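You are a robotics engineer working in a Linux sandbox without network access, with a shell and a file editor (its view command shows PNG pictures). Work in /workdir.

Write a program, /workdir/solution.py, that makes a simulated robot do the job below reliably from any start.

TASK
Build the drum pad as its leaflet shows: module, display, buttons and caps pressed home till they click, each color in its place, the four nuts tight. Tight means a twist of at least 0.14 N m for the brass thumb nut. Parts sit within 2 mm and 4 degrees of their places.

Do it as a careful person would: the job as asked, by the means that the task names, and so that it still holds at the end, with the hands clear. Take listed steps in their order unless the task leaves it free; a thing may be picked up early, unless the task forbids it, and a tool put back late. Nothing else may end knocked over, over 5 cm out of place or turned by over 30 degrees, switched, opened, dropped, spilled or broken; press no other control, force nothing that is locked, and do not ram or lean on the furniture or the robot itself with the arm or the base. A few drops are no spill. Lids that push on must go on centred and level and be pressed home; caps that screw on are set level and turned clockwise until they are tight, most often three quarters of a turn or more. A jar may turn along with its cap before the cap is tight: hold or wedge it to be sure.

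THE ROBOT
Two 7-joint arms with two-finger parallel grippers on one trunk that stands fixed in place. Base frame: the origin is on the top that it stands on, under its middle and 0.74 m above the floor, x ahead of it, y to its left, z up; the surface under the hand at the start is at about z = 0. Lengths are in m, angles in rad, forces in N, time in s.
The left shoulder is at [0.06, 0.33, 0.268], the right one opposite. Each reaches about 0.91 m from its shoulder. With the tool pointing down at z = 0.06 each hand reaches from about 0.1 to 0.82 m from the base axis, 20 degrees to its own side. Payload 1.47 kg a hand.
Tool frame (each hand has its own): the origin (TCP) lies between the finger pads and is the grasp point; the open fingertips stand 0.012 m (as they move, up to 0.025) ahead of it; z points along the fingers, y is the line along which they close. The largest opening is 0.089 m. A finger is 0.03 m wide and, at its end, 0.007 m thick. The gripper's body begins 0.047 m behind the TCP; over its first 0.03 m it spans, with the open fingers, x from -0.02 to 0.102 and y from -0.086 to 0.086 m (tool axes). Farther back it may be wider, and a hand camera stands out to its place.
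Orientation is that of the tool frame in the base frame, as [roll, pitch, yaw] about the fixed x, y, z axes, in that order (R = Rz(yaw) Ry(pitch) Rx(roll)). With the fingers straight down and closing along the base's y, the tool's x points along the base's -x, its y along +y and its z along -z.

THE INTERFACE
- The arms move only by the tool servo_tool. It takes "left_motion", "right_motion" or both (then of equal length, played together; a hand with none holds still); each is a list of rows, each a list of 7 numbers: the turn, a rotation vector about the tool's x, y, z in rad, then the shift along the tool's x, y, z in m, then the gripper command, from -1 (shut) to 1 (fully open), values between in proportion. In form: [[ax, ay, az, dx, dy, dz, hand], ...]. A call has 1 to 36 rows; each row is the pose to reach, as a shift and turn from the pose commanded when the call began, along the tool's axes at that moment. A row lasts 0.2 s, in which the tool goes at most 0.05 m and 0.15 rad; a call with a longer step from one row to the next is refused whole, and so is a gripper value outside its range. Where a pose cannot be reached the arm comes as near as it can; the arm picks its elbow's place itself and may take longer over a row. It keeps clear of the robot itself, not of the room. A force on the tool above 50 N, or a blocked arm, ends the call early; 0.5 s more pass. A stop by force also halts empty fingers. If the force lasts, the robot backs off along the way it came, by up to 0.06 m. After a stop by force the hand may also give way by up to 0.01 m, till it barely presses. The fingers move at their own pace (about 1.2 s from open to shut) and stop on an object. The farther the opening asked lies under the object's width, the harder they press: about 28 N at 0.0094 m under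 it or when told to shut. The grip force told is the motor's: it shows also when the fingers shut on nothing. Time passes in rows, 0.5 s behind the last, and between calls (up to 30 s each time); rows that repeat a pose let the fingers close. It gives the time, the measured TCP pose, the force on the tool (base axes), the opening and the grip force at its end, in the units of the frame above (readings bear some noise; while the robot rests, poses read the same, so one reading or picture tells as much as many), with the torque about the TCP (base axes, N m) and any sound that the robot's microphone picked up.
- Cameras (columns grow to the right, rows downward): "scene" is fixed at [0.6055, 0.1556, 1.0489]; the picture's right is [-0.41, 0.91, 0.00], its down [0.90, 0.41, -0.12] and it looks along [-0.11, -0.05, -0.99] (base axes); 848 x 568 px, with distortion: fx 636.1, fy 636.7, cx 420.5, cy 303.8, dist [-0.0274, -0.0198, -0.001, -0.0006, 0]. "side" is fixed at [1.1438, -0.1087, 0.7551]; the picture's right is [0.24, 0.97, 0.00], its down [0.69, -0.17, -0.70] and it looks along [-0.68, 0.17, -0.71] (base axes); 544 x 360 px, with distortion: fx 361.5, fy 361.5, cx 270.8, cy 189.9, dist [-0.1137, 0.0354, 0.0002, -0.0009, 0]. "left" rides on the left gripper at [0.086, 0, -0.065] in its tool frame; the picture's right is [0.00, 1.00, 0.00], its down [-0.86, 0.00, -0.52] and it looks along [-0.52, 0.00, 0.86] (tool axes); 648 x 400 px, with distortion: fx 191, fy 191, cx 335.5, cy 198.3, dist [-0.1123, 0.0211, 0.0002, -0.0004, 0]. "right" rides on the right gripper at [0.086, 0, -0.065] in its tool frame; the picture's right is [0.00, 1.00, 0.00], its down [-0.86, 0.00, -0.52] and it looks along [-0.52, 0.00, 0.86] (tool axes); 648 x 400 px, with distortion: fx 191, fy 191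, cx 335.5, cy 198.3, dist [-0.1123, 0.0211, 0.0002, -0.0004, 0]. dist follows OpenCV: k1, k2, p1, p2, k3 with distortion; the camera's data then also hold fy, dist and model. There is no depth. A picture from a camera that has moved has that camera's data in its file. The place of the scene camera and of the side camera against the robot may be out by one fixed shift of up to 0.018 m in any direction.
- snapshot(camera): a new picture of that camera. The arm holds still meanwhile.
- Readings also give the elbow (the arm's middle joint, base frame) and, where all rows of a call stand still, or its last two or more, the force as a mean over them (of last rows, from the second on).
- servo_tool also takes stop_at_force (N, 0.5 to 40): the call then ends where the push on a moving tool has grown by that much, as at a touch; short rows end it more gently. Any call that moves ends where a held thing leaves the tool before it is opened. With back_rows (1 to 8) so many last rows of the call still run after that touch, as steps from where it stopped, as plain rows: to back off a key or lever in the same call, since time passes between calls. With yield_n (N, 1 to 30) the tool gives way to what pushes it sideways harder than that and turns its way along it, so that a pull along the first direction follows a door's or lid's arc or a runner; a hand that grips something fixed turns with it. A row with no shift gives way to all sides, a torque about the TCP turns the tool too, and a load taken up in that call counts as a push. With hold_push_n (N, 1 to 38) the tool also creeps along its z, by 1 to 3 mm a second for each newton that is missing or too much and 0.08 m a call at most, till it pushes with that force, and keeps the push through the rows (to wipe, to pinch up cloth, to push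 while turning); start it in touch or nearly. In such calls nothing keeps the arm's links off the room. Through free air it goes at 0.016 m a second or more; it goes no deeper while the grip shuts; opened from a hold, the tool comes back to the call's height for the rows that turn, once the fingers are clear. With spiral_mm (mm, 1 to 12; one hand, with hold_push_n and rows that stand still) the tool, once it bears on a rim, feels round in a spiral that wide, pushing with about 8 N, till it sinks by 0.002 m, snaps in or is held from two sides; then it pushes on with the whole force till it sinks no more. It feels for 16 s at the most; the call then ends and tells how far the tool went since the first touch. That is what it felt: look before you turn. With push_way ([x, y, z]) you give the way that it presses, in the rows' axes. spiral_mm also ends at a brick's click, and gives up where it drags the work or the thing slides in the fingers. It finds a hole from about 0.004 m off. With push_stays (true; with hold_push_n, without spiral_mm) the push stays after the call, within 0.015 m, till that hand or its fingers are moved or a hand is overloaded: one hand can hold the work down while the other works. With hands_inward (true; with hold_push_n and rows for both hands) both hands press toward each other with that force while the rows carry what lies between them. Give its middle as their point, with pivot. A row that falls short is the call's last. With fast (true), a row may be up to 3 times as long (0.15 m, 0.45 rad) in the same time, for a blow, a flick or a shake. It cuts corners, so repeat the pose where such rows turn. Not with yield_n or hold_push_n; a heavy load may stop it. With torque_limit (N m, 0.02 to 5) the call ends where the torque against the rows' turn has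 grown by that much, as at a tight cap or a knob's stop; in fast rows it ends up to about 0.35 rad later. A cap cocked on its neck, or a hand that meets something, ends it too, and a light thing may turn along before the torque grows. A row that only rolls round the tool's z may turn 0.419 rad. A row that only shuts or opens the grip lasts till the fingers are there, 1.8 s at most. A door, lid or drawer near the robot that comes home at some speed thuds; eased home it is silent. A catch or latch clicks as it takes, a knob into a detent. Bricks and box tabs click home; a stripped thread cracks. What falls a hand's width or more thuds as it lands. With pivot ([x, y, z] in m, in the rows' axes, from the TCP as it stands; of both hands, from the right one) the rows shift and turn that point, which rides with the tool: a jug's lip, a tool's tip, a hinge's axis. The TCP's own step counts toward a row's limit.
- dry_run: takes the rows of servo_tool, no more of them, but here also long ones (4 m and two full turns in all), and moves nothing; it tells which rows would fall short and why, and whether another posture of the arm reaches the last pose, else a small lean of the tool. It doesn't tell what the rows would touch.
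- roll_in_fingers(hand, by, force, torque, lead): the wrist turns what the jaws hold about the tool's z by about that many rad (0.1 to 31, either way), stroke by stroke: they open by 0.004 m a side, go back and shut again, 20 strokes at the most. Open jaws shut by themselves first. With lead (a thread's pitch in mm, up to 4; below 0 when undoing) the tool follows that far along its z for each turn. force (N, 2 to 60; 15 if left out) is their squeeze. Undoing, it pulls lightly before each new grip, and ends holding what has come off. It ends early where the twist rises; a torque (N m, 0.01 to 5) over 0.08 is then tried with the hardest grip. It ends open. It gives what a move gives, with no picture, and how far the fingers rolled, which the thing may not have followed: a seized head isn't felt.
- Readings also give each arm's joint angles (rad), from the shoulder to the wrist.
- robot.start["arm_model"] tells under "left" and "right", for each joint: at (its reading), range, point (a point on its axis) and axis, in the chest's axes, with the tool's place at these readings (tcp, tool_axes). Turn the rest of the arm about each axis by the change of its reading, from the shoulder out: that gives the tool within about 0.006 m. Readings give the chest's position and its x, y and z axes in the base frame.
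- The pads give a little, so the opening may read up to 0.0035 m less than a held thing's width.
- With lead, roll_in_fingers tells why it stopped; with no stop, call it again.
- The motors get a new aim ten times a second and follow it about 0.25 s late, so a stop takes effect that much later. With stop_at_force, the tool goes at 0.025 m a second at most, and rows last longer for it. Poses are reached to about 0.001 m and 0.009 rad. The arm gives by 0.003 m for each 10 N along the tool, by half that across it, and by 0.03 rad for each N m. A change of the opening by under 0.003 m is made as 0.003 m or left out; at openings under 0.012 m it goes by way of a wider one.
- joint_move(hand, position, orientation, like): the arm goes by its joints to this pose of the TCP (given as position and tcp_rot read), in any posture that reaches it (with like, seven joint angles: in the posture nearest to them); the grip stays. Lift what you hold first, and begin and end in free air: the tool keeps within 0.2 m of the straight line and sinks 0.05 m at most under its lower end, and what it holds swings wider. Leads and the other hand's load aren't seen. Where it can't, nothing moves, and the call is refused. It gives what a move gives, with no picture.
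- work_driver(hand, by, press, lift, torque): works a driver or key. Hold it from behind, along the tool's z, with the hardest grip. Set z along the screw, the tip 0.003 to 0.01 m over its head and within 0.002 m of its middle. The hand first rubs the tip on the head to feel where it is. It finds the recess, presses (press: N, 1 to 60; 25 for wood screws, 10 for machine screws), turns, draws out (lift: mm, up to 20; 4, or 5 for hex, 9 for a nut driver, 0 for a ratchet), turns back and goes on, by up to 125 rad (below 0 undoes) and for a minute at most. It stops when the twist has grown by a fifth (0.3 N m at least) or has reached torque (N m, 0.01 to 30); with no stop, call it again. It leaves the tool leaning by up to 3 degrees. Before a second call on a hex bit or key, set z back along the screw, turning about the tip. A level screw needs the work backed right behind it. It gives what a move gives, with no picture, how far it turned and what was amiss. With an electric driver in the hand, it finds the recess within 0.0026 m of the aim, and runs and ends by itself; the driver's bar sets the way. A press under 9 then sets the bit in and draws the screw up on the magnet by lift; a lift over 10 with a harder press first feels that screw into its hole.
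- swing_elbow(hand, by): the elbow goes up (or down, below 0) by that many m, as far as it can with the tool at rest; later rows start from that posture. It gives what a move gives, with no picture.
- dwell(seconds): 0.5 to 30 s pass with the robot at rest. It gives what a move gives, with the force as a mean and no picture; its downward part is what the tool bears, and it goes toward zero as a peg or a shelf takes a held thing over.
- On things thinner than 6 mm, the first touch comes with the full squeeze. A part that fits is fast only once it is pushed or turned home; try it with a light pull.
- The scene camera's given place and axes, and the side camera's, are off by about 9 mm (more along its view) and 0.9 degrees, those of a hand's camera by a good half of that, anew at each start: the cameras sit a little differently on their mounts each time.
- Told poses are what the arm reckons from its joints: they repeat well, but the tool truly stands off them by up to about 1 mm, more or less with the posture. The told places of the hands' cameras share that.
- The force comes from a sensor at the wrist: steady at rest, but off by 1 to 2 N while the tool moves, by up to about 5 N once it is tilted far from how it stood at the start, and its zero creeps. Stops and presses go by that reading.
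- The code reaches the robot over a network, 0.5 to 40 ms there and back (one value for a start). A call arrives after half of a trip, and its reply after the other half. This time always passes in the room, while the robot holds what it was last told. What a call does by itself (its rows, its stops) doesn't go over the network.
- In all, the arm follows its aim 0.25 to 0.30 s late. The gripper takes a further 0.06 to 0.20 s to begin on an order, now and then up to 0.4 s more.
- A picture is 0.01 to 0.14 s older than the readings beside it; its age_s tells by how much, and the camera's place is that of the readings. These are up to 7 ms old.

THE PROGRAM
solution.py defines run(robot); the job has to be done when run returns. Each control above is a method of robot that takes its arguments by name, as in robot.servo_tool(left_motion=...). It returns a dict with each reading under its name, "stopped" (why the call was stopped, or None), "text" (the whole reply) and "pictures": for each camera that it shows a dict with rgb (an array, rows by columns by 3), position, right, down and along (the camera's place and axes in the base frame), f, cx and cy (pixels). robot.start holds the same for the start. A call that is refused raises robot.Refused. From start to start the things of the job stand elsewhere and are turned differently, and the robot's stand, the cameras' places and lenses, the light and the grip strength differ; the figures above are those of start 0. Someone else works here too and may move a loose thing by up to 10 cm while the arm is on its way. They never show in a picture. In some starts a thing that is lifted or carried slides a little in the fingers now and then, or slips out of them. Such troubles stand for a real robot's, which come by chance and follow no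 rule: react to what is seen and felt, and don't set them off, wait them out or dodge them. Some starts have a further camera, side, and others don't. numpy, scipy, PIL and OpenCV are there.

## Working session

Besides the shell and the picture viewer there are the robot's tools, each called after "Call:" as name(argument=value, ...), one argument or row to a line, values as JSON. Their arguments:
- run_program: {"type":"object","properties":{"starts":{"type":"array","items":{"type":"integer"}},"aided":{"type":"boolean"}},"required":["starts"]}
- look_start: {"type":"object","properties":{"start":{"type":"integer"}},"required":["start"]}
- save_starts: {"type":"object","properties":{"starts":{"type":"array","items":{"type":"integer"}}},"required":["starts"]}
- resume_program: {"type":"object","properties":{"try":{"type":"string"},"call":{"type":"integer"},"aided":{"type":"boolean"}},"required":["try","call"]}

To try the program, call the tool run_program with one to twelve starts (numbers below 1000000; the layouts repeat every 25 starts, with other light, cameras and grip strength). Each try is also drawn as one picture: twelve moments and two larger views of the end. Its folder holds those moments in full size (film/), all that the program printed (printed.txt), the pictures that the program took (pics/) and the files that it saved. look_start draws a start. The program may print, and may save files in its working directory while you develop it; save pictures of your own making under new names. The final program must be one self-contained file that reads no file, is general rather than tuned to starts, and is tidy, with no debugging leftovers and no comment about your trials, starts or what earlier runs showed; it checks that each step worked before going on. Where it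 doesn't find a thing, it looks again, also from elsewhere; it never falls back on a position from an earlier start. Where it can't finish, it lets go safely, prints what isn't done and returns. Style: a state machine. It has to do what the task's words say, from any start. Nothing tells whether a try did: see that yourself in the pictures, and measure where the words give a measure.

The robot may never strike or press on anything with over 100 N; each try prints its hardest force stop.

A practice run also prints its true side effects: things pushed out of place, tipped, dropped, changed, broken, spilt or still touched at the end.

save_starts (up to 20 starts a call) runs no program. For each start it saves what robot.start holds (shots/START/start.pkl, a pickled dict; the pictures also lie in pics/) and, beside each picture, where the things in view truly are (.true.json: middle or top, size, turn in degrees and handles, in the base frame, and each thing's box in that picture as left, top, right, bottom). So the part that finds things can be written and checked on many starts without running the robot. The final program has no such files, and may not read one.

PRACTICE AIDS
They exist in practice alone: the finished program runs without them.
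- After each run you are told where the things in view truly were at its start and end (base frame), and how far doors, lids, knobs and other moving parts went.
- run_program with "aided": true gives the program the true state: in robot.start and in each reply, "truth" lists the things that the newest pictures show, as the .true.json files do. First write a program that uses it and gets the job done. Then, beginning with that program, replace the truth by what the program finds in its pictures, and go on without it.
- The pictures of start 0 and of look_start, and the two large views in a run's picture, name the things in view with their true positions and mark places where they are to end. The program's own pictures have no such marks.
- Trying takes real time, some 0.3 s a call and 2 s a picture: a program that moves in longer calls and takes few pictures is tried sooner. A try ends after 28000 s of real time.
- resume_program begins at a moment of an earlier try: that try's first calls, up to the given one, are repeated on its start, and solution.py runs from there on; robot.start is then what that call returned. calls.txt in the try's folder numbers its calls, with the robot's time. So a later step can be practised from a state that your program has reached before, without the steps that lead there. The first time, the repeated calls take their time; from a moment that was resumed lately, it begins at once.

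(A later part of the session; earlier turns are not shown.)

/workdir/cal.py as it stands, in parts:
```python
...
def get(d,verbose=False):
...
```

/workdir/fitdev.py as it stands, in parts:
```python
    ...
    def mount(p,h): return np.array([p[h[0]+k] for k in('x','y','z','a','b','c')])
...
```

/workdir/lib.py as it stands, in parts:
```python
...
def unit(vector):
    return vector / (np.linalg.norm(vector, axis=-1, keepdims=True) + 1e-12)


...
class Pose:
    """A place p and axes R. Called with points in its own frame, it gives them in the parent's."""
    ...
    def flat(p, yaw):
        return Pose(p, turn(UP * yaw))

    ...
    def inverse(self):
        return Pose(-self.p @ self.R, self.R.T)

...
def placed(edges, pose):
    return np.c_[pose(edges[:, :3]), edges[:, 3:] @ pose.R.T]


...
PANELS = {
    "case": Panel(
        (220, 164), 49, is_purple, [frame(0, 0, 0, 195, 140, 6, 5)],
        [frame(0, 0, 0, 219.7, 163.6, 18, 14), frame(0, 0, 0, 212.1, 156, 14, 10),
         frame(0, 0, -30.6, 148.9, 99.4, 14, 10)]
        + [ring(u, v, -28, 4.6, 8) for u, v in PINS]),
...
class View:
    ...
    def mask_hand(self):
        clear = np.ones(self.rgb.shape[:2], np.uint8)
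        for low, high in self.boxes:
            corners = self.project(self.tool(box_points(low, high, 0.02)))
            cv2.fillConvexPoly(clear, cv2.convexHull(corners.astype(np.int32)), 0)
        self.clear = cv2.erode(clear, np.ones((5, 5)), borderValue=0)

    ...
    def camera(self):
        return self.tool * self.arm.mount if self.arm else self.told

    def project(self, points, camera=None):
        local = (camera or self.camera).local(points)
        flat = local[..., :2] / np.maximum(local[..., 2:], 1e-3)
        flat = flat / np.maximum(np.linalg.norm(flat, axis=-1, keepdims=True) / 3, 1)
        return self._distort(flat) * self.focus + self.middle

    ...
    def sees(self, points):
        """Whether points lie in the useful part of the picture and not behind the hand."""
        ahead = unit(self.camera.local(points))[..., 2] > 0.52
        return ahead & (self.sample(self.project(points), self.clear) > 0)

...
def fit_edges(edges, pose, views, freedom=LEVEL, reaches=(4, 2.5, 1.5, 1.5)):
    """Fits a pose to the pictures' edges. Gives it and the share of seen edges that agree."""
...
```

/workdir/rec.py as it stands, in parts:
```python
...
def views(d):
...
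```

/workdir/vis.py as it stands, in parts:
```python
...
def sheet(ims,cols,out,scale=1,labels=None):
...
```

```bash
cd /workdir; cat dev.py rec.py cal.py t.py e1.py vis.py
```

```text
# ---- development only: recorder ----
import pickle, time, traceback
OUT = open('out.txt', 'w')
def log(*a):
    print(*[np.round(x, 4) if isinstance(x, (np.ndarray, float)) else x for x in a], file=OUT, flush=True)
class Recorder:
    def __init__(s, robot):
        s._r = robot; s.start = robot.start; s.Refused = robot.Refused; s.f = open('rec.pkl', 'wb'); s.last = robot.start; s.n = 0; s.clock = 0
        pickle.dump(('start', {}, dict(robot.start)), s.f); s.t0 = time.time()
    def __getattr__(s, name):
        def call(**kw):
            s.n += 1
            try:
                o = getattr(s._r, name)(**kw)
            except s._r.Refused as e:
                pickle.dump((name, kw, ('refused', str(e))), s.f); s.f.flush(); log('  REFUSED', name, str(e)); raise
            pickle.dump((name, kw, dict(o)), s.f); s.f.flush(); s.last = o; s.clock = o.get('clock', s.clock)
            ex = {k[:60]: str(v)[:90] for k, v in o.items() if v is not None and k not in ('text', 'taken', 'pictures', 'truth', 'clock', 'chest position', 'chest axes') and not k.startswith(('left_', 'right_', 'left joints', 'right joints', 'hardest', 'stops so'))}
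            if ex: log('   #%d' % s.n, o.get('clock'), name, ex)
            return o
        return call
import pickle
def load(d):
    out=[];f=open(d+'/rec.pkl','rb')
    while True:
        try: out.append(pickle.load(f))
        except EOFError: return out
def things(o):
    T=o.get('truth',[]);return T['things'] if isinstance(T,dict) else T
def views(d):
    import lib
    r=load(d)
    class Rb: start=r[0][2]
    arms={s:lib.Arm(Rb,s) for s in('left','right')};V=[]
    for k,(name,kw,o) in enumerate(r):
        if isinstance(o,tuple):continue
        if 'left_position' in o:
            for a in arms.values():a.read(o)
        if name=='snapshot':
            c=kw['camera'];v=lib.View(o['pictures'][c],arms.get(c));v.name=c;v.call=k;v.truth=things(o);v.w=arms[c].opening if c in arms else None;V.append(v)
    return arms,V,r
def draw(v,edges,scale=2,im=None,col=(255,0,255)):
    import cv2,numpy as np
    if im is None: im=cv2.resize(v.rgb.astype(np.uint8),None,fx=scale,fy=scale,interpolation=cv2.INTER_CUBIC)
    for p in v.project(edges[:,:3]):
        if np.abs(p).max()<3000: cv2.circle(im,tuple(np.round(((p+.5)*scale-.5)*16).astype(int)),16,col,-1,cv2.LINE_AA,4)
    return im
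import rec,glob,pickle,os
from lib import *
def coarse(scene):
    case=search_panel(PANELS['case'],scene,(0.45,0),0.35,np.arange(0,180,4)*DEG,4*MM)
    if case.R[:2,1]@case.p[:2]>0: case=Pose.flat(case.p,case.yaw+np.pi)
    P={'case':case}
    for n in('board','plate'):P[n]=search_panel(PANELS[n],scene,case.p,0.42,case.yaw+np.array([-4,0,4,176,180,184])*DEG,3*MM)
    return P
def get(d,verbose=False):
    arms,V,r=rec.views(d);scene=V[0];P=coarse(scene);W={}
    for side,own in(('right','plate'),('left','board')):
        a=arms[side];vs=[v for v in V if v.name==side and v.w>0.085][1:]
        Q,m=calibrate(a,vs,[own]*2+[None]*(len(vs)-4)+['case']*2,P)
        if side=='left':
            off=W['case'].p-Q['case'].p;a.bias=a.bias+off;W['board']=Q['board'].shifted(off)
        else:W.update(Q)
        if verbose:print(d[-7:],side,len(vs),m.round(2),((a.mount.p-MOUNT.p)/MM).round(1),(a.bias/MM).round(1),{n:(*(q.p[:2]/MM).round(1).tolist(),round(q.yaw/DEG,2)) for n,q in Q.items() if n!='case'})
    for v in V:v.mask_hand()
    return arms,V,r,P,W
from cal import *
import vis
from scipy.optimize import least_squares as lsq
def sheet(W,d,h): return np.vstack([line((-W/2,0,2),(W/2,0,2),20),line((-W/2,d,h),(W/2,d,h),20),line((-W/2,0,2),(-W/2,d,h),14),line((W/2,0,2),(W/2,d,h),14)])
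ims=[];out={}
for d in sorted(glob.glob('runs/014*')):
    arms,V,r,P,Wd=get(d,True);scene=V[0]
    E=np.vstack([placed(PANELS[n].edges,Wd['case'].inverse()*Wd[n]) for n in Wd])
    A=np.array([Wd[n].p for n in Wd]);B=np.array([P[n].p for n in Wd]);a=A[:,0]+1j*A[:,1];b=B[:,0]+1j*B[:,1];k=np.vdot(a-a.mean(),b-b.mean())
    T=Pose.flat(P['case'].p,Wd['case'].yaw+np.angle(k))
    T,sh=fit_edges(E,T,[scene],np.array([.03,.03,.03,.03,.03,.1]),(8,6,4,3,2,1.5,1.5));scene.told=Wd['case']*T.inverse()*scene.told
    case=Wd['case'];E=sheet(423,150,264);pts=E[:,:3];c=pts.mean(0);inn=pts+unit(c-pts)*0.008;ou=pts-unit(c-pts)*0.010
    v=scene;white=v.rgb.min(2);best=(-1e9,)
    U,Vv=np.meshgrid(np.arange(-.25,.25,.006),np.arange(.125,.3,.004));O=case(np.c_[U.ravel(),Vv.ravel(),0*U.ravel()]);O[:,2]=0
    for a in np.arange(-30,31,1.5):
        R=turn(UP*(case.yaw+a*DEG));pi=v.project(O[:,None]+inn@R.T);po=v.project(O[:,None]+ou@R.T)
        ok=(pi.min(-1)>2)&(po.min(-1)>2)&(pi[...,1]<565)&(po[...,1]<565)
        sc=(np.clip(v.sample(pi,white)-v.sample(po,white),-40,50)*ok).sum(1);k=sc.argmax()
        if sc[k]>best[0]:best=(sc[k],Pose(O[k],R))
    L=best[1];dim=np.array([423,150,264.]);vs=V[:10]
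    for reach in(6,4,3,2):
        tr=[v.trace(placed(sheet(*dim),L),reach) for v in vs]
        def res(x):
            p=L.nudged(np.r_[x[:2],0,0,0,x[2]])(sheet(*(dim+x[3:]*1000))[:,:3]);return np.concatenate([edge_misfit(v,p,t) for v,t in zip(vs,tr)])
        x=least_squares(res,6,lambda x:x/0.02,0.2+reach/5);L=L.nudged(np.r_[x[:2],0,0,0,x[2]]);dim=dim+x[3:]*1000
    print('  scene share',round(sh,2),'leaflet moved',((L.p-best[1].p)/MM).round(0),'dim',dim.round(0),'uv',(case.local(L.p)[:2]/MM).round(),round((L.yaw-case.yaw)/DEG,1));out[d]=(L.p,L.yaw,dim)
    if len(ims)<6:ims+=[rec.draw(v,placed(sheet(*dim),L),1) for v in V[:3]]
pickle.dump(out,open('leaf.pkl','wb'));vis.sheet(ims,3,'v/a.png',0.7)
def things(o):
    T=o.get('truth',[]);return T['things'] if isinstance(T,dict) else T
def run(robot):
    robot=Recorder(robot);log('wall',time.time())
    L,R=arms=[Arm(robot,s) for s in('left','right')]
    known=list(things(robot.start))
    def go(a,goal,opening=None,floor=CRUISE,tag=''):
        if goal is None: log('no view',a.side,tag);return False
        q=a.posture(goal)
        if q is None: log('no posture',a.side,goal.p,tag);return False
        t=robot.clock;ok=a.travel(goal,opening,floor);p=a.pose
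        log(tag,a.side,ok,'dt',robot.clock-t,'err',np.round((a.pose.p-goal.p)/MM,1),np.round(turn_vector(a.pose.R@goal.R.T),3),'q',np.round(a.joints,2),'dq',np.round(a.joints-q,2))
        return True
    def shot(a):
        v=a.look()
        for t in things(robot.last):
            if not any(np.linalg.norm(np.subtract(t['centre'],k['centre']))<0.008 and t['name']==k['name'] for k in known):known.append(t)
        return v
    for a in arms: go(a,a.home,tag='home')
    scene=View(robot.snapshot(camera='scene')['pictures']['scene']);L.look();R.look()
    case=search_panel(PANELS['case'],scene,(0.45,0),0.35,np.arange(0,180,4)*DEG,4*MM)
    if case.R[:2,1]@case.p[:2]>0: case=Pose.flat(case.p,case.yaw+np.pi)
    P={'case':case}
    for n in('board','plate'):P[n]=search_panel(PANELS[n],scene,case.p,0.42,case.yaw+np.array([-4,0,4,176,180,184])*DEG,3*MM)
    for n in P:log(n,P[n].p,P[n].yaw/DEG)
    for a,own,sg in((R,'plate',-1),(L,'board',1)):
        c=P[own].p;az=a.azimuth(c)
        plan=[a.camera_over(c,0.2,az+sg*70*DEG),a.camera_over(c,0.19,az-sg*70*DEG)]
        for u in(0.36,0.21,0.06):
            x=case((sg*u,-0.17,-0.04));plan.append(a.camera_over(x,0.21,a.azimuth(x)))
        c=case((sg*0.05,0,0));az=a.azimuth(c)
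        plan+=[a.camera_over(c,0.2,az+60*DEG),a.camera_over(c,0.2,az-60*DEG)]
        for k,g in enumerate(plan):
            if go(a,g,tag='survey%d'%k):
                shot(a)
                if k==2:
                    p=a.pose;a.read(robot.dwell(seconds=0.5));log('  drift',np.round((a.pose.p-p.p)/MM,2),np.round(turn_vector(a.pose.R@p.R.T),4))
        def rank(t):
            n=t['name'];k=0 if 'module' in n or 'display' in n else 1 if 'cap' in n else 2 if 'nut' in n else 3
            odd=(t['tilt']>5 and not 82<t['tilt']<86)
            return k-3*odd+np.random.rand()*2.5
        mine=[t for t in known if t['size'][0]<0.08 and t['size'][1]<0.08 and sg*(apart(t['centre'],R.shoulder)-apart(t['centre'],L.shoulder))>0]
        for t in sorted(mine,key=rank)[:5]:
            x=np.array(t['centre']);az=a.azimuth(x);log('TARGET',robot.n,t['name'],x,t['tilt'],t['yaw'])
            if go(a,a.camera_over(x,0.17,az),0.045,tag='A'):shot(a)
            g=Pose(x,pointing(az+np.random.uniform(-1.5,1.5))).at_height(0.085)
            if go(a,g,0.045,0.06,tag='B'):shot(a)
        for az in((-0.1,0.2,0.5) if a is R else (-0.55,)):
            g=Pose(a.shoulder+0.58*level(az),pointing(az)).at_height(0.10);a.travel(g,FULL_OPENING)
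            for r in np.arange(0.59,0.735,0.01):
                o=a.move(Pose(a.shoulder+r*level(az),pointing(az)).at_height(0.10))
                hit='leant' in o['text'] or o['stopped']
                if hit or r>0.725:log('PROBE',a.side,az,round(r,2),bool(hit),a.joints);break
            a.move(g)
        go(a,a.home,FULL_OPENING,tag='home')
    log('wall',time.time())
import numpy as np, cv2, json, glob, sys
from PIL import Image
def load(f):
    d=json.load(open(f[:-4]+'.json'))
    d={k:(np.array(v) if isinstance(v,list) else v) for k,v in d.items()}
    d['rgb']=np.array(Image.open(f).convert('RGB')); return d
def proj(c,P):
    P=np.asarray(P,float)-c['position']
    x=P@c['right'];y=P@c['down'];z=P@c['along']
    z=np.where(z>1e-3,z,1e-3);x=x/z;y=y/z
    k1,k2,p1,p2,k3=c['dist'];r2=x*x+y*y;k=1+k1*r2+k2*r2*r2
    return np.stack([c['f']*(x*k+2*p1*x*y+p2*(r2+2*x*x))+c['cx'],c['fy']*(y*k+p1*(r2+2*y*y)+2*p2*x*y)+c['cy']],-1)
def ray(c,uv):
    uv=np.asarray(uv,float);xd=(uv[...,0]-c['cx'])/c['f'];yd=(uv[...,1]-c['cy'])/c['fy']
    k1,k2,p1,p2,k3=c['dist'];x,y=xd,yd
    for _ in range(30):
        r2=x*x+y*y;k=1+k1*r2+k2*r2*r2
        x,y=(xd-2*p1*x*y-p2*(r2+2*x*x))/k,(yd-p1*(r2+2*y*y)-2*p2*x*y)/k
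    return x[...,None]*c['right']+y[...,None]*c['down']+c['along']
def onz(c,uv,z):
    d=ray(c,uv);return c['position']+d*((z-c['position'][2])/d[...,2])[...,None]
def plane(c,o,ex,ey,w,h,res):
    """image of plane: centre o, columns along ex, rows along ey"""
    u=(np.arange(int(w/res))-int(w/res)/2+.5)*res;v=(np.arange(int(h/res))-int(h/res)/2+.5)*res
    P=np.array(o)+u[None,:,None]*np.array(ex)+v[:,None,None]*np.array(ey)
    m=proj(c,P).astype(np.float32)
    return cv2.remap(c['rgb'],m[...,0],m[...,1],cv2.INTER_CUBIC)
def sheet(ims,cols,out,scale=1,labels=None):
    ims=[np.array(Image.open(i).convert('RGB')) if isinstance(i,str) else i for i in ims]
    ims=[cv2.resize(i,None,fx=scale,fy=scale,interpolation=cv2.INTER_CUBIC if scale>1 else cv2.INTER_AREA) if scale!=1 else i for i in ims]
    h=max(i.shape[0] for i in ims);w=max(i.shape[1] for i in ims);rows=-(-len(ims)//cols)
    W=np.zeros((rows*h,cols*w,3),np.uint8)
    for k,i in enumerate(ims):
        if i.ndim==2:i=np.dstack([i]*3)
        W[k//cols*h:k//cols*h+i.shape[0],k%cols*w:k%cols*w+i.shape[1]]=i
        if labels: cv2.putText(W,str(labels[k]),(k%cols*w+3,k//cols*h+14),0,0.5,(255,0,255),1)
    Image.fromarray(W).save(out)
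```

```bash
cd /workdir; cat > t4.py <<'E'
from cal import *
import vis
arms,V,r,P,W=get('runs/014_start27',True)
print(len(V));print([(k,v.name,v.w and round(v.w,3)) for k,v in enumerate(V)])
print(V[5].truth[:3])
vis.sheet([v.rgb.astype(np.uint8) for v in V[:12]],3,'v/a.png',0.8)
vis.sheet([v.rgb.astype(np.uint8) for v in V[10:16]],2,'v/b.png',1.3)
E
python3 t4.py; ls runs | tail -20; du -sh runs
```

```text
start27 right 7 0.31 [ 1.2  1.6 -5.7] [0.  0.  0.8] {'plate': (619.1, -314.5, 135.36)}
start27 left 7 0.27 [0.6 3.7 4.2] [1.3 0.4 0.2] {'board': (192.1, 86.9, 134.95)}
36
[(0, 'scene', None), (1, 'left', 0.089), (2, 'right', 0.089), (3, 'right', 0.089), (4, 'right', 0.089), (5, 'right', 0.089), (6, 'right', 0.089), (7, 'right', 0.089), (8, 'right', 0.089), (9, 'right', 0.089), (10, 'right', 0.045), (11, 'right', 0.045), (12, 'right', 0.045), (13, 'right', 0.045), (14, 'right', 0.045), (15, 'right', 0.045), (16, 'right', 0.045), (17, 'right', 0.045), (18, 'right', 0.045), (19, 'right', 0.045), (20, 'left', 0.089), (21, 'left', 0.089), (22, 'left', 0.089), (23, 'left', 0.089), (24, 'left', 0.089), (25, 'left', 0.089), (26, 'left', 0.089), (27, 'left', 0.045), (28, 'left', 0.045), (29, 'left', 0.045), (30, 'left', 0.045), (31, 'left', 0.045), (32, 'left', 0.045), (33, 'left', 0.045), (34, 'left', 0.045), (35, 'left', 0.045)]
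[{'name': 'encoder board', 'centre': [0.193, 0.087, 0.045], 'size': [0.18, 0.132, 0.044], 'yaw': 135.0, 'tilt': 0, 'foot_top_z': [0.023, 0.067]}, {'name': 'face plate', 'centre': [0.619, -0.314, 0.025], 'size': [0.22, 0.164, 0.004], 'yaw': 135.0, 'tilt': 0, 'foot_top_z': [0.023, 0.027]}, {'name': 'controller module', 'centre': [0.528, -0.209, 0.016], 'size': [0.046, 0.02, 0.014], 'yaw': -133.0, 'tilt': 0, 'foot_top_z': [0.009, 0.023]}]
008_start1
009_start1
010_start1
011_start1
012_start0
012_start1
013_start0
013_start1
014_start25
014_start27
014_start29
014_start30
014_start31
014_start34
014_start35
014_start36
014_start37
014_start38
014_start47
014_start48
852M	runs
```

View /workdir/v/a.png

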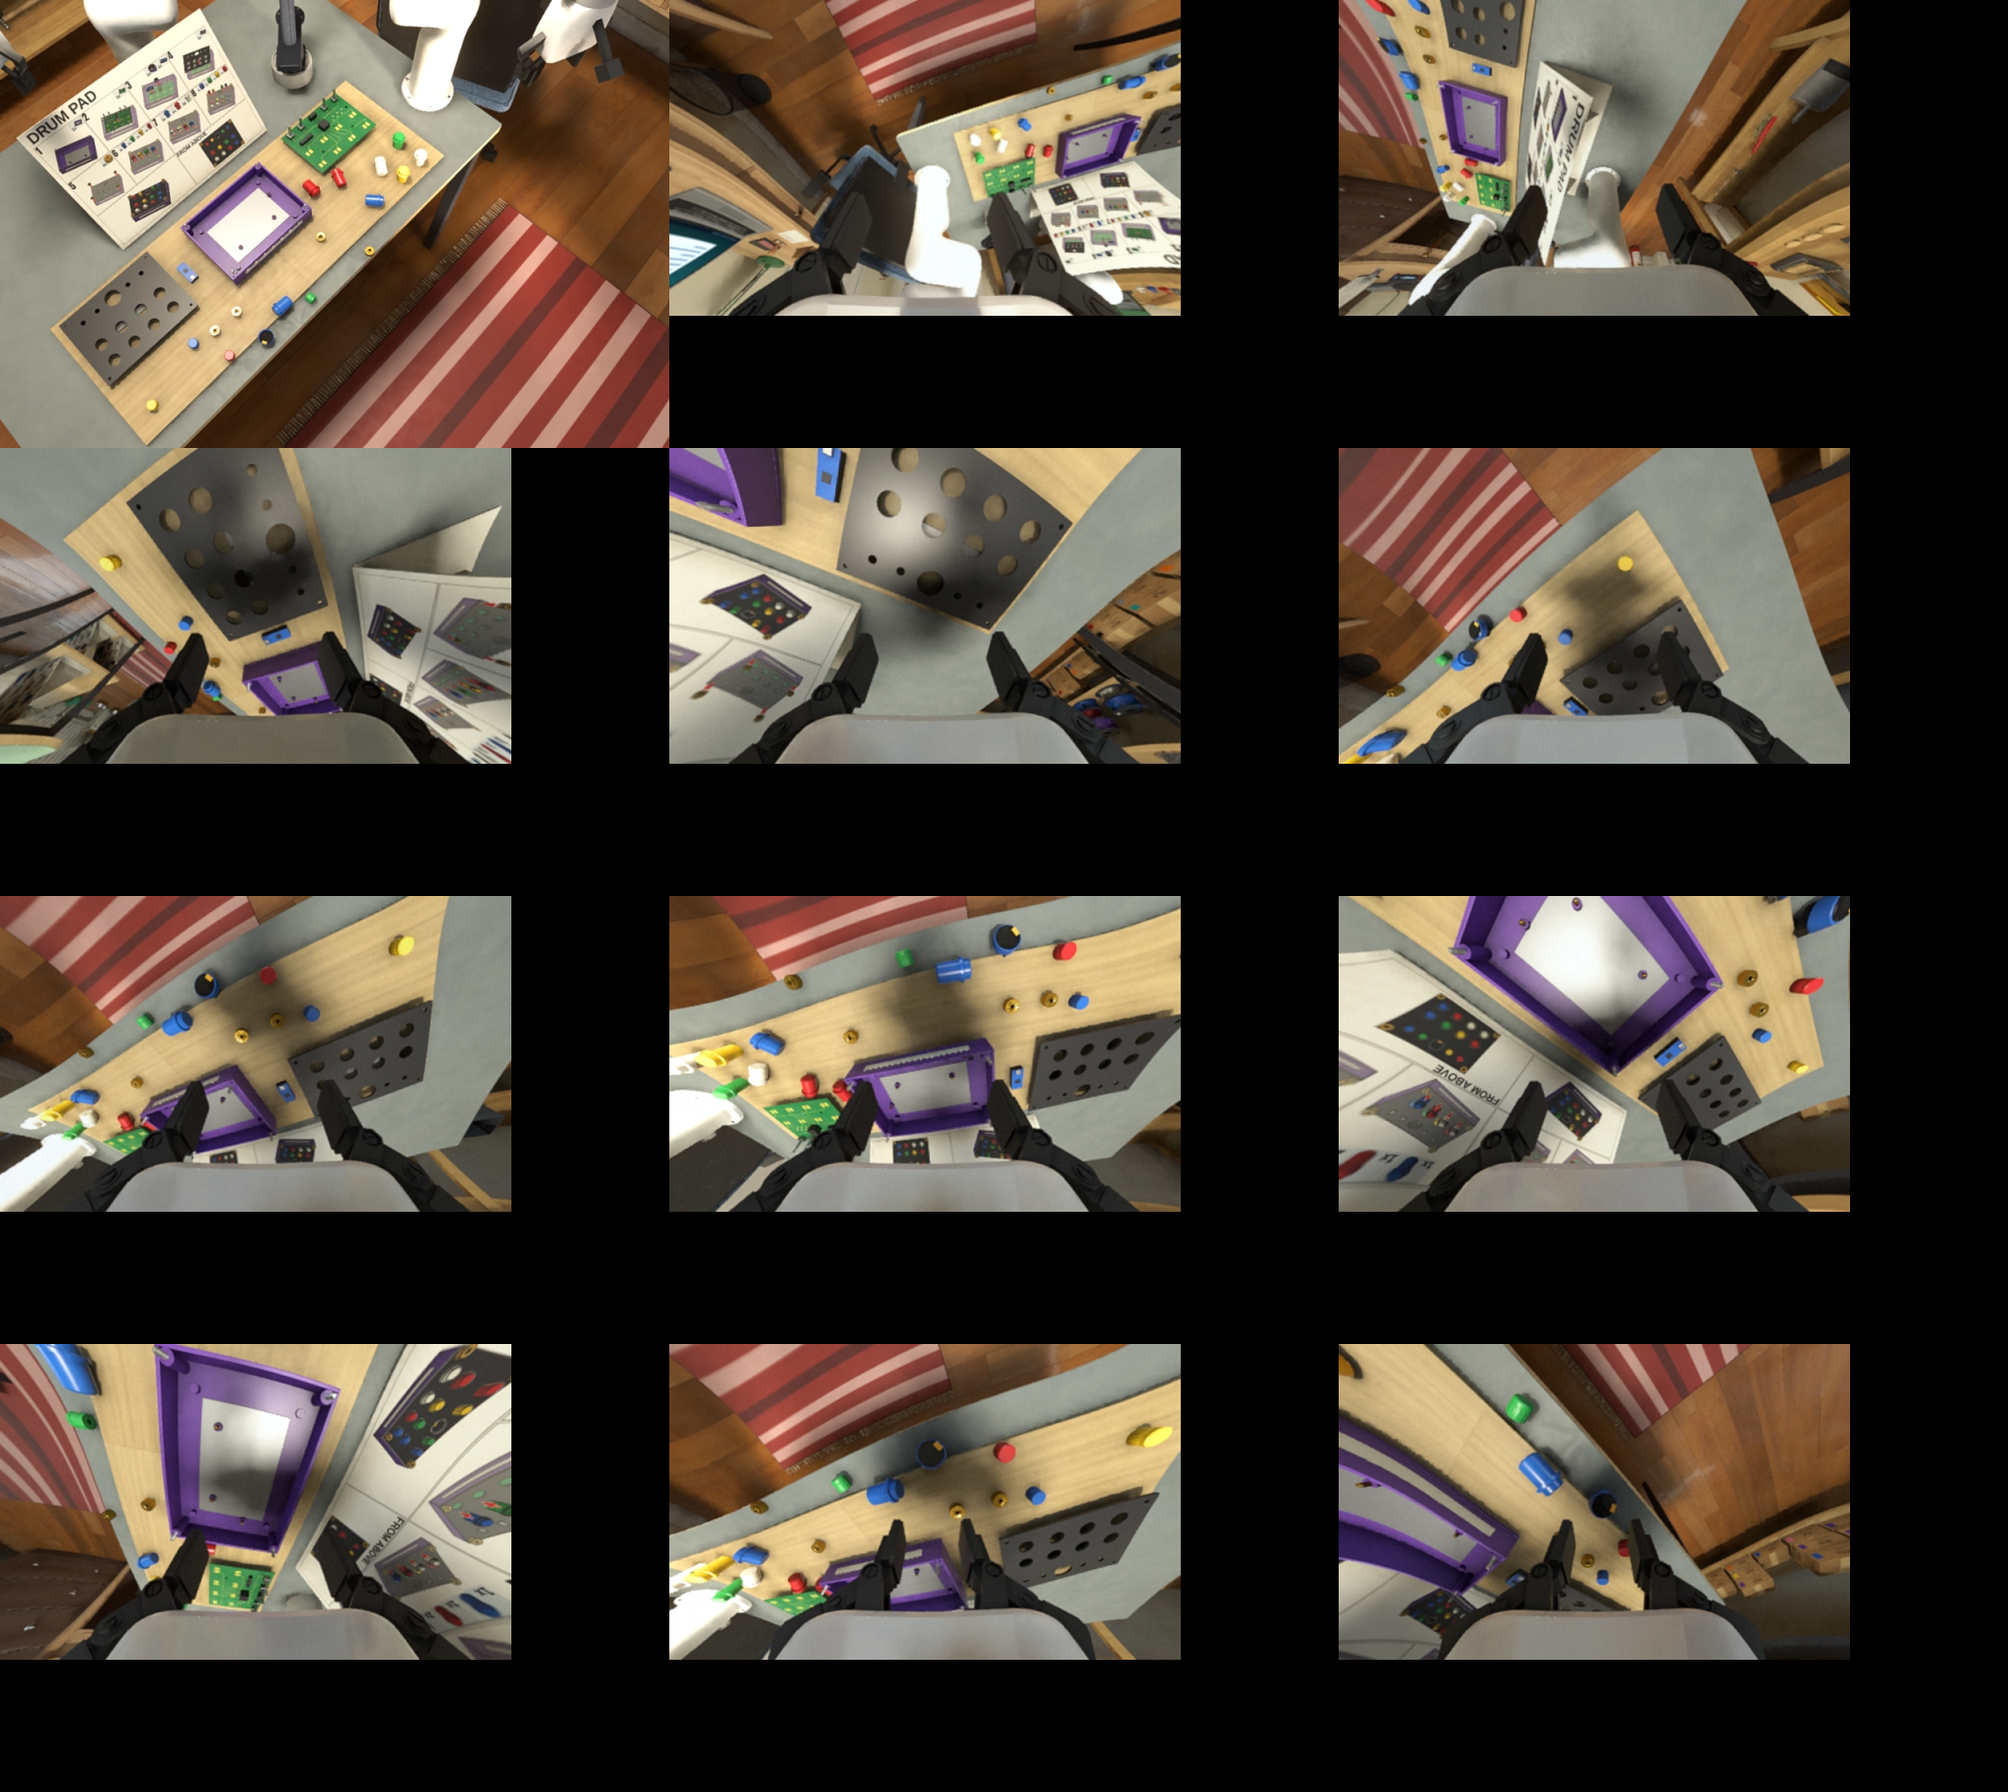

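View /workdir/v/b.png

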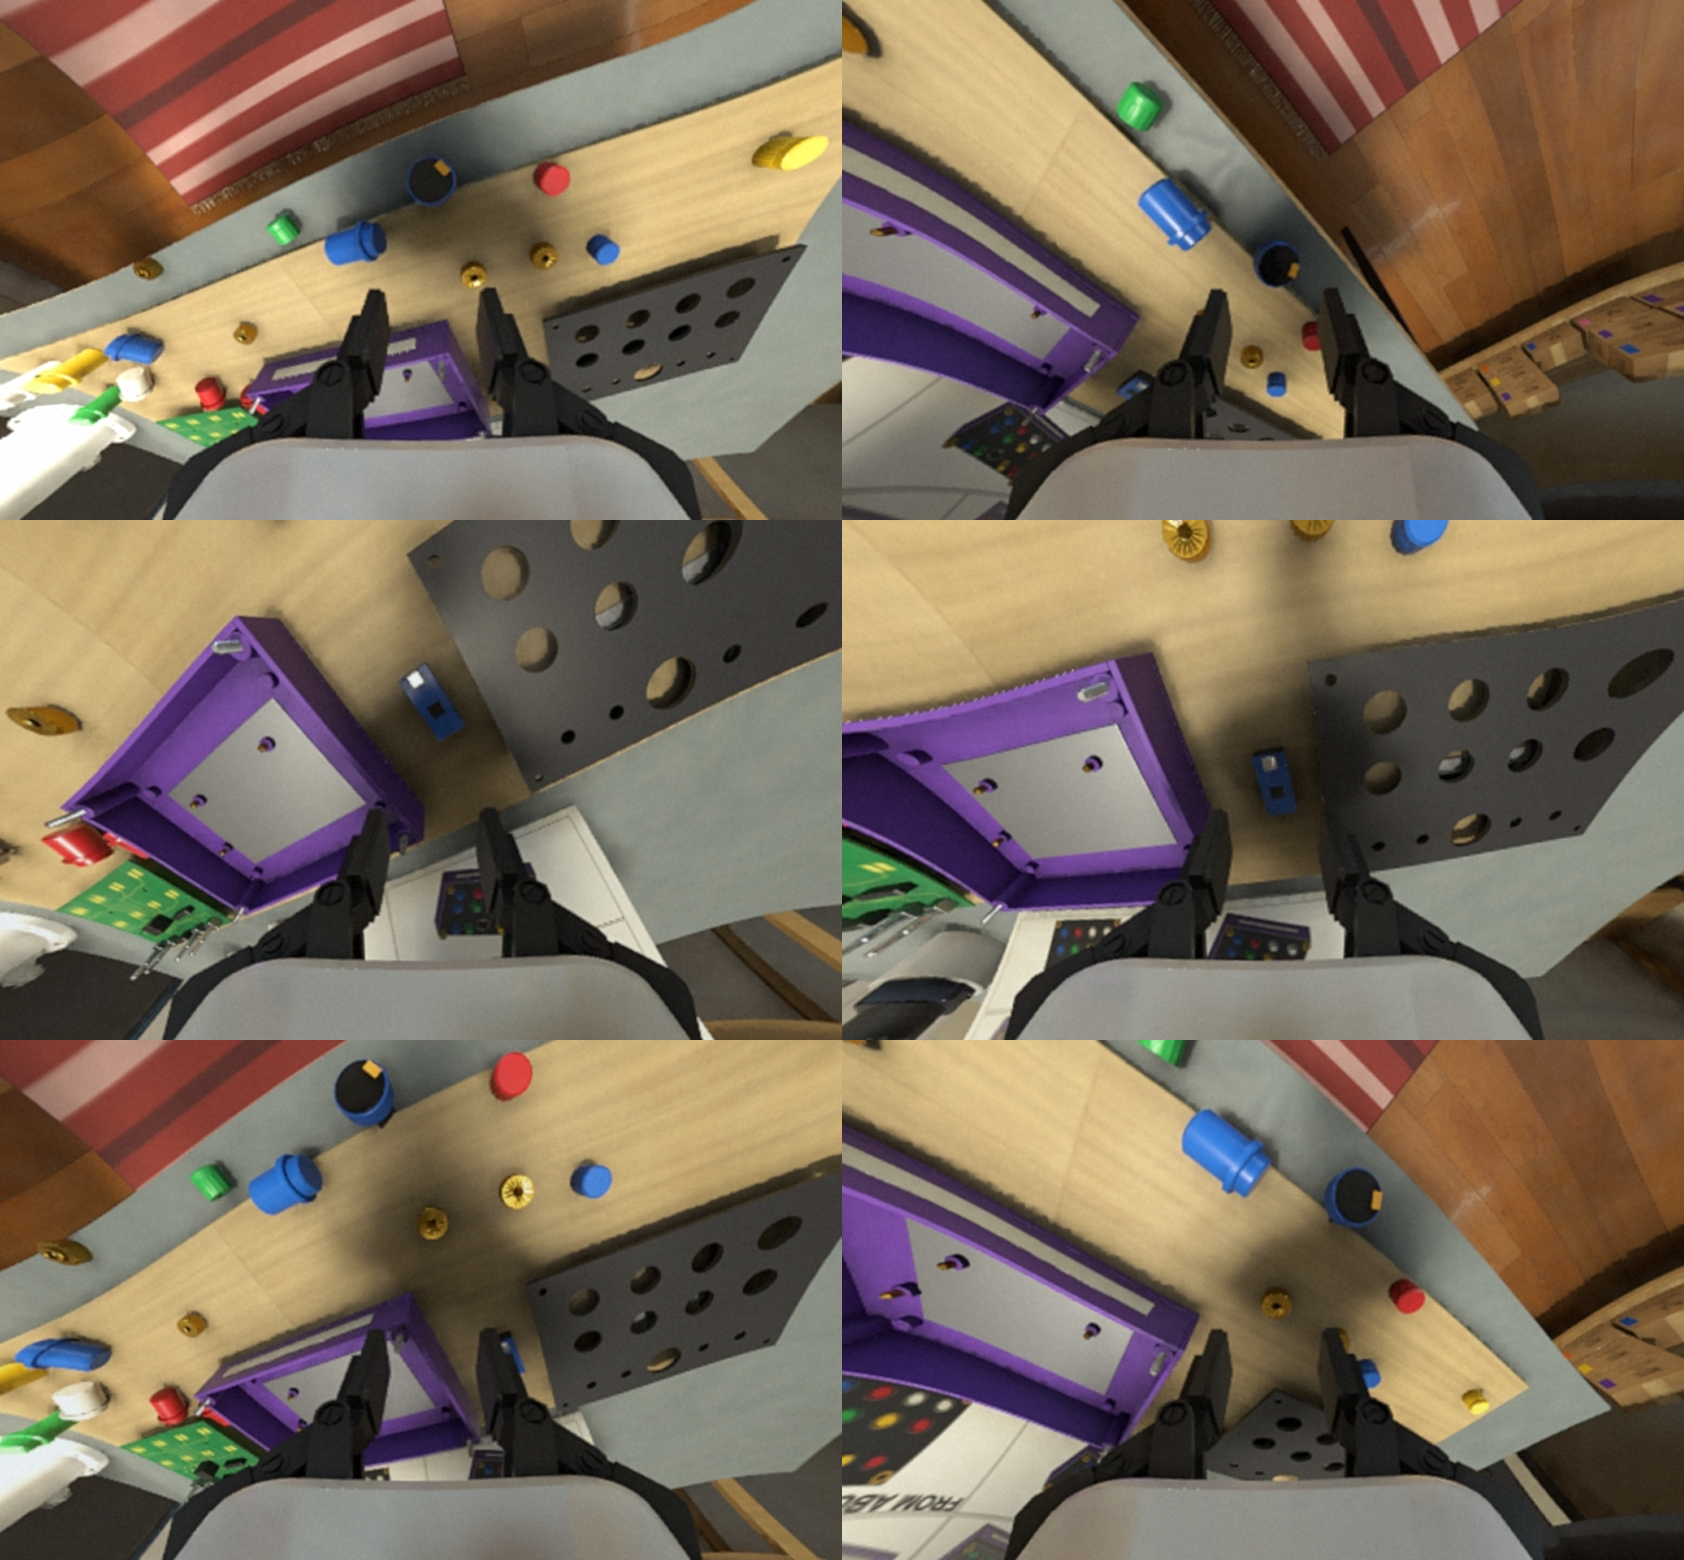

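```bash
cd /workdir; cat > ds.py <<'E'
# cached dataset: calibrated views + merged truth
from cal import *
import vis,sys
RUNS=sorted(glob.glob('runs/014*'))
def scene_fix(scene,P,W):
    E=np.vstack([placed(PANELS[n].edges,W['case'].inverse()*W[n]) for n in W])
    A=np.array([W[n].p for n in W]);B=np.array([P[n].p for n in W]);a=A[:,0]+1j*A[:,1];b=B[:,0]+1j*B[:,1];k=np.vdot(a-a.mean(),b-b.mean())
    T=Pose.flat(P['case'].p,W['case'].yaw+np.angle(k))
    T,sh=fit_edges(E,T,[scene],np.array([.03,.03,.03,.03,.03,.1]),(8,6,4,3,2,1.5,1.5));scene.told=W['case']*T.inverse()*scene.told
def load(d):
    c='v/cache_'+os.path.basename(d)+'.pkl'
    if not os.path.exists(c):
        arms,V,r,P,W=get(d);scene_fix(V[0],P,W)
        pickle.dump(({s:(a.mount.p,a.mount.R,a.bias) for s,a in arms.items()},(V[0].told.p,V[0].told.R),{n:(w.p,w.R) for n,w in W.items()}),open(c,'wb'))
    A,S,W=pickle.load(open(c,'rb'));arms,V,r=rec.views(d)
    for s,a in arms.items():a.mount=Pose(*A[s][:2]);a.bias=A[s][2]
    V[0].told=Pose(*S)
    for v in V:v.mask_hand()
    T=[]
    for v in V:
        for t in v.truth:
            if t['size'][0]<0.08 and t['size'][1]<0.08 and not any(np.linalg.norm(np.subtract(t['centre'],k['centre']))<0.012 and t['name']==k['name'] for k in T):T.append(t)
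    return arms,V,{n:Pose(*w) for n,w in W.items()},T
def crop(v,x,half=0.03,n=160,up=None):
    c=v.camera;z=unit(x-c.p);a=unit(np.cross(c.R[:,1],z));b=np.cross(z,a);t=np.linspace(-half,half,n)
    P=x+t[None,:,None]*a+t[:,None,None]*b;m=v.project(P).astype(np.float32)
    return cv2.remap(v.rgb,m[...,0],m[...,1],cv2.INTER_CUBIC).clip(0,255).astype(np.uint8),(lambda Q:(lambda q:np.stack([q@a,q@b],-1))((Q-c.p)*(np.linalg.norm(x-c.p)/((Q-c.p)@z))[...,None]+c.p-x)/(2*half)*(n-1)+(n-1)/2)
E
cat > t4.py <<'E'
from ds import *
import collections
C=collections.defaultdict(list)
for d in RUNS:
    arms,V,W,T=load(d);print(d,len(T),collections.Counter(t['name'].split()[-1] for t in T))
    for t in T:
        x=np.array(t['centre'])
        for v in V[3:]:
            dist=np.linalg.norm(v.camera.p-x)
            if dist<0.175 and v.sees(x+0.016*np.array([[1,0,0],[-1,0,0],[0,1,0],[0,-1,0]])).all():
                k=t['name'].split()[-1]
                C[k].append((dist,crop(v,x,0.03 if k in('button','module') else 0.02)[0],'%d %d'%(t['tilt'],dist*1000),t))
for k in C:
    L=C[k];odd=[l for l in L if l[3]['tilt']>5 and not 82<l[3]['tilt']<86];odd.sort(key=lambda l:l[0]);ev=sorted([l for l in L if not any(l is o for o in odd)],key=lambda l:l[0])
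    S=(odd[:18]+ev)[:36];print(k,len(L),S[0][3],S[-1][3]);vis.sheet([s[1] for s in S],9,'v/k_%s.png'%k,1,[s[2] for s in S])
E
time python3 t4.py
```

```text
runs/014_start25 14 Counter({'button': 8, 'nut': 4, 'module': 1, 'display': 1})
runs/014_start27 14 Counter({'button': 8, 'nut': 4, 'module': 1, 'display': 1})
runs/014_start29 14 Counter({'button': 8, 'nut': 4, 'module': 1, 'display': 1})
runs/014_start30 14 Counter({'button': 8, 'nut': 4, 'module': 1, 'display': 1})
runs/014_start31 14 Counter({'button': 8, 'nut': 4, 'module': 1, 'display': 1})
runs/014_start34 14 Counter({'button': 8, 'nut': 4, 'module': 1, 'display': 1})
runs/014_start35 14 Counter({'button': 8, 'nut': 4, 'module': 1, 'display': 1})
runs/014_start36 14 Counter({'button': 8, 'nut': 4, 'module': 1, 'display': 1})
runs/014_start37 14 Counter({'button': 8, 'nut': 4, 'module': 1, 'display': 1})
runs/014_start38 14 Counter({'button': 8, 'nut': 4, 'module': 1, 'display': 1})
runs/014_start47 14 Counter({'button': 8, 'nut': 4, 'module': 1, 'display': 1})
runs/014_start48 14 Counter({'button': 8, 'nut': 4, 'module': 1, 'display': 1})
module 43 {'name': 'controller module', 'centre': [0.672, -0.053, 0.012], 'size': [0.046, 0.02, 0.014], 'yaw': 146.0, 'tilt': 36, 'foot_top_z': [0.0, 0.023]} {'name': 'controller module', 'centre': [0.528, -0.209, 0.016], 'size': [0.046, 0.02, 0.014], 'yaw': -133.0, 'tilt': 0, 'foot_top_z': [0.009, 0.023]}
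display 44 {'name': 'round display', 'centre': [0.663, -0.045, 0.015], 'size': [0.03, 0.03, 0.02], 'yaw': 73.0, 'tilt': 24, 'foot_top_z': [-0.002, 0.032]} {'name': 'round display', 'centre': [0.435, 0.196, 0.019], 'size': [0.03, 0.03, 0.02], 'yaw': -59.0, 'tilt': 0, 'foot_top_z': [0.009, 0.029]}
nut 148 {'name': 'brass thumb nut', 'centre': [0.687, -0.311, 0.009], 'size': [0.02, 0.02, 0.013], 'yaw': -86.0, 'tilt': 90, 'foot_top_z': [-0.004, 0.022]} {'name': 'brass thumb nut', 'centre': [0.67, 0.027, 0.016], 'size': [0.02, 0.02, 0.013], 'yaw': 68.0, 'tilt': 0, 'foot_top_z': [0.009, 0.022]}
button 264 {'name': 'arcade button', 'centre': [0.686, -0.018, 0.017], 'size': [0.029, 0.029, 0.038], 'yaw': 28.0, 'tilt': 109, 'foot_top_z': [-0.007, 0.041]} {'name': 'arcade button', 'centre': [0.622, 0.059, 0.022], 'size': [0.029, 0.029, 0.038], 'yaw': 10.0, 'tilt': 84, 'foot_top_z': [0.003, 0.041]}
real	0m26.052s
user	0m25.741s
sys	0m0.547s
```

```bash
cd /workdir; python3 -c "
import vis
vis.sheet(['v/k_button.png','v/k_nut.png'],1,'v/a.png');vis.sheet(['v/k_module.png','v/k_display.png'],1,'v/b.png')"
```

```text
(no output)
```

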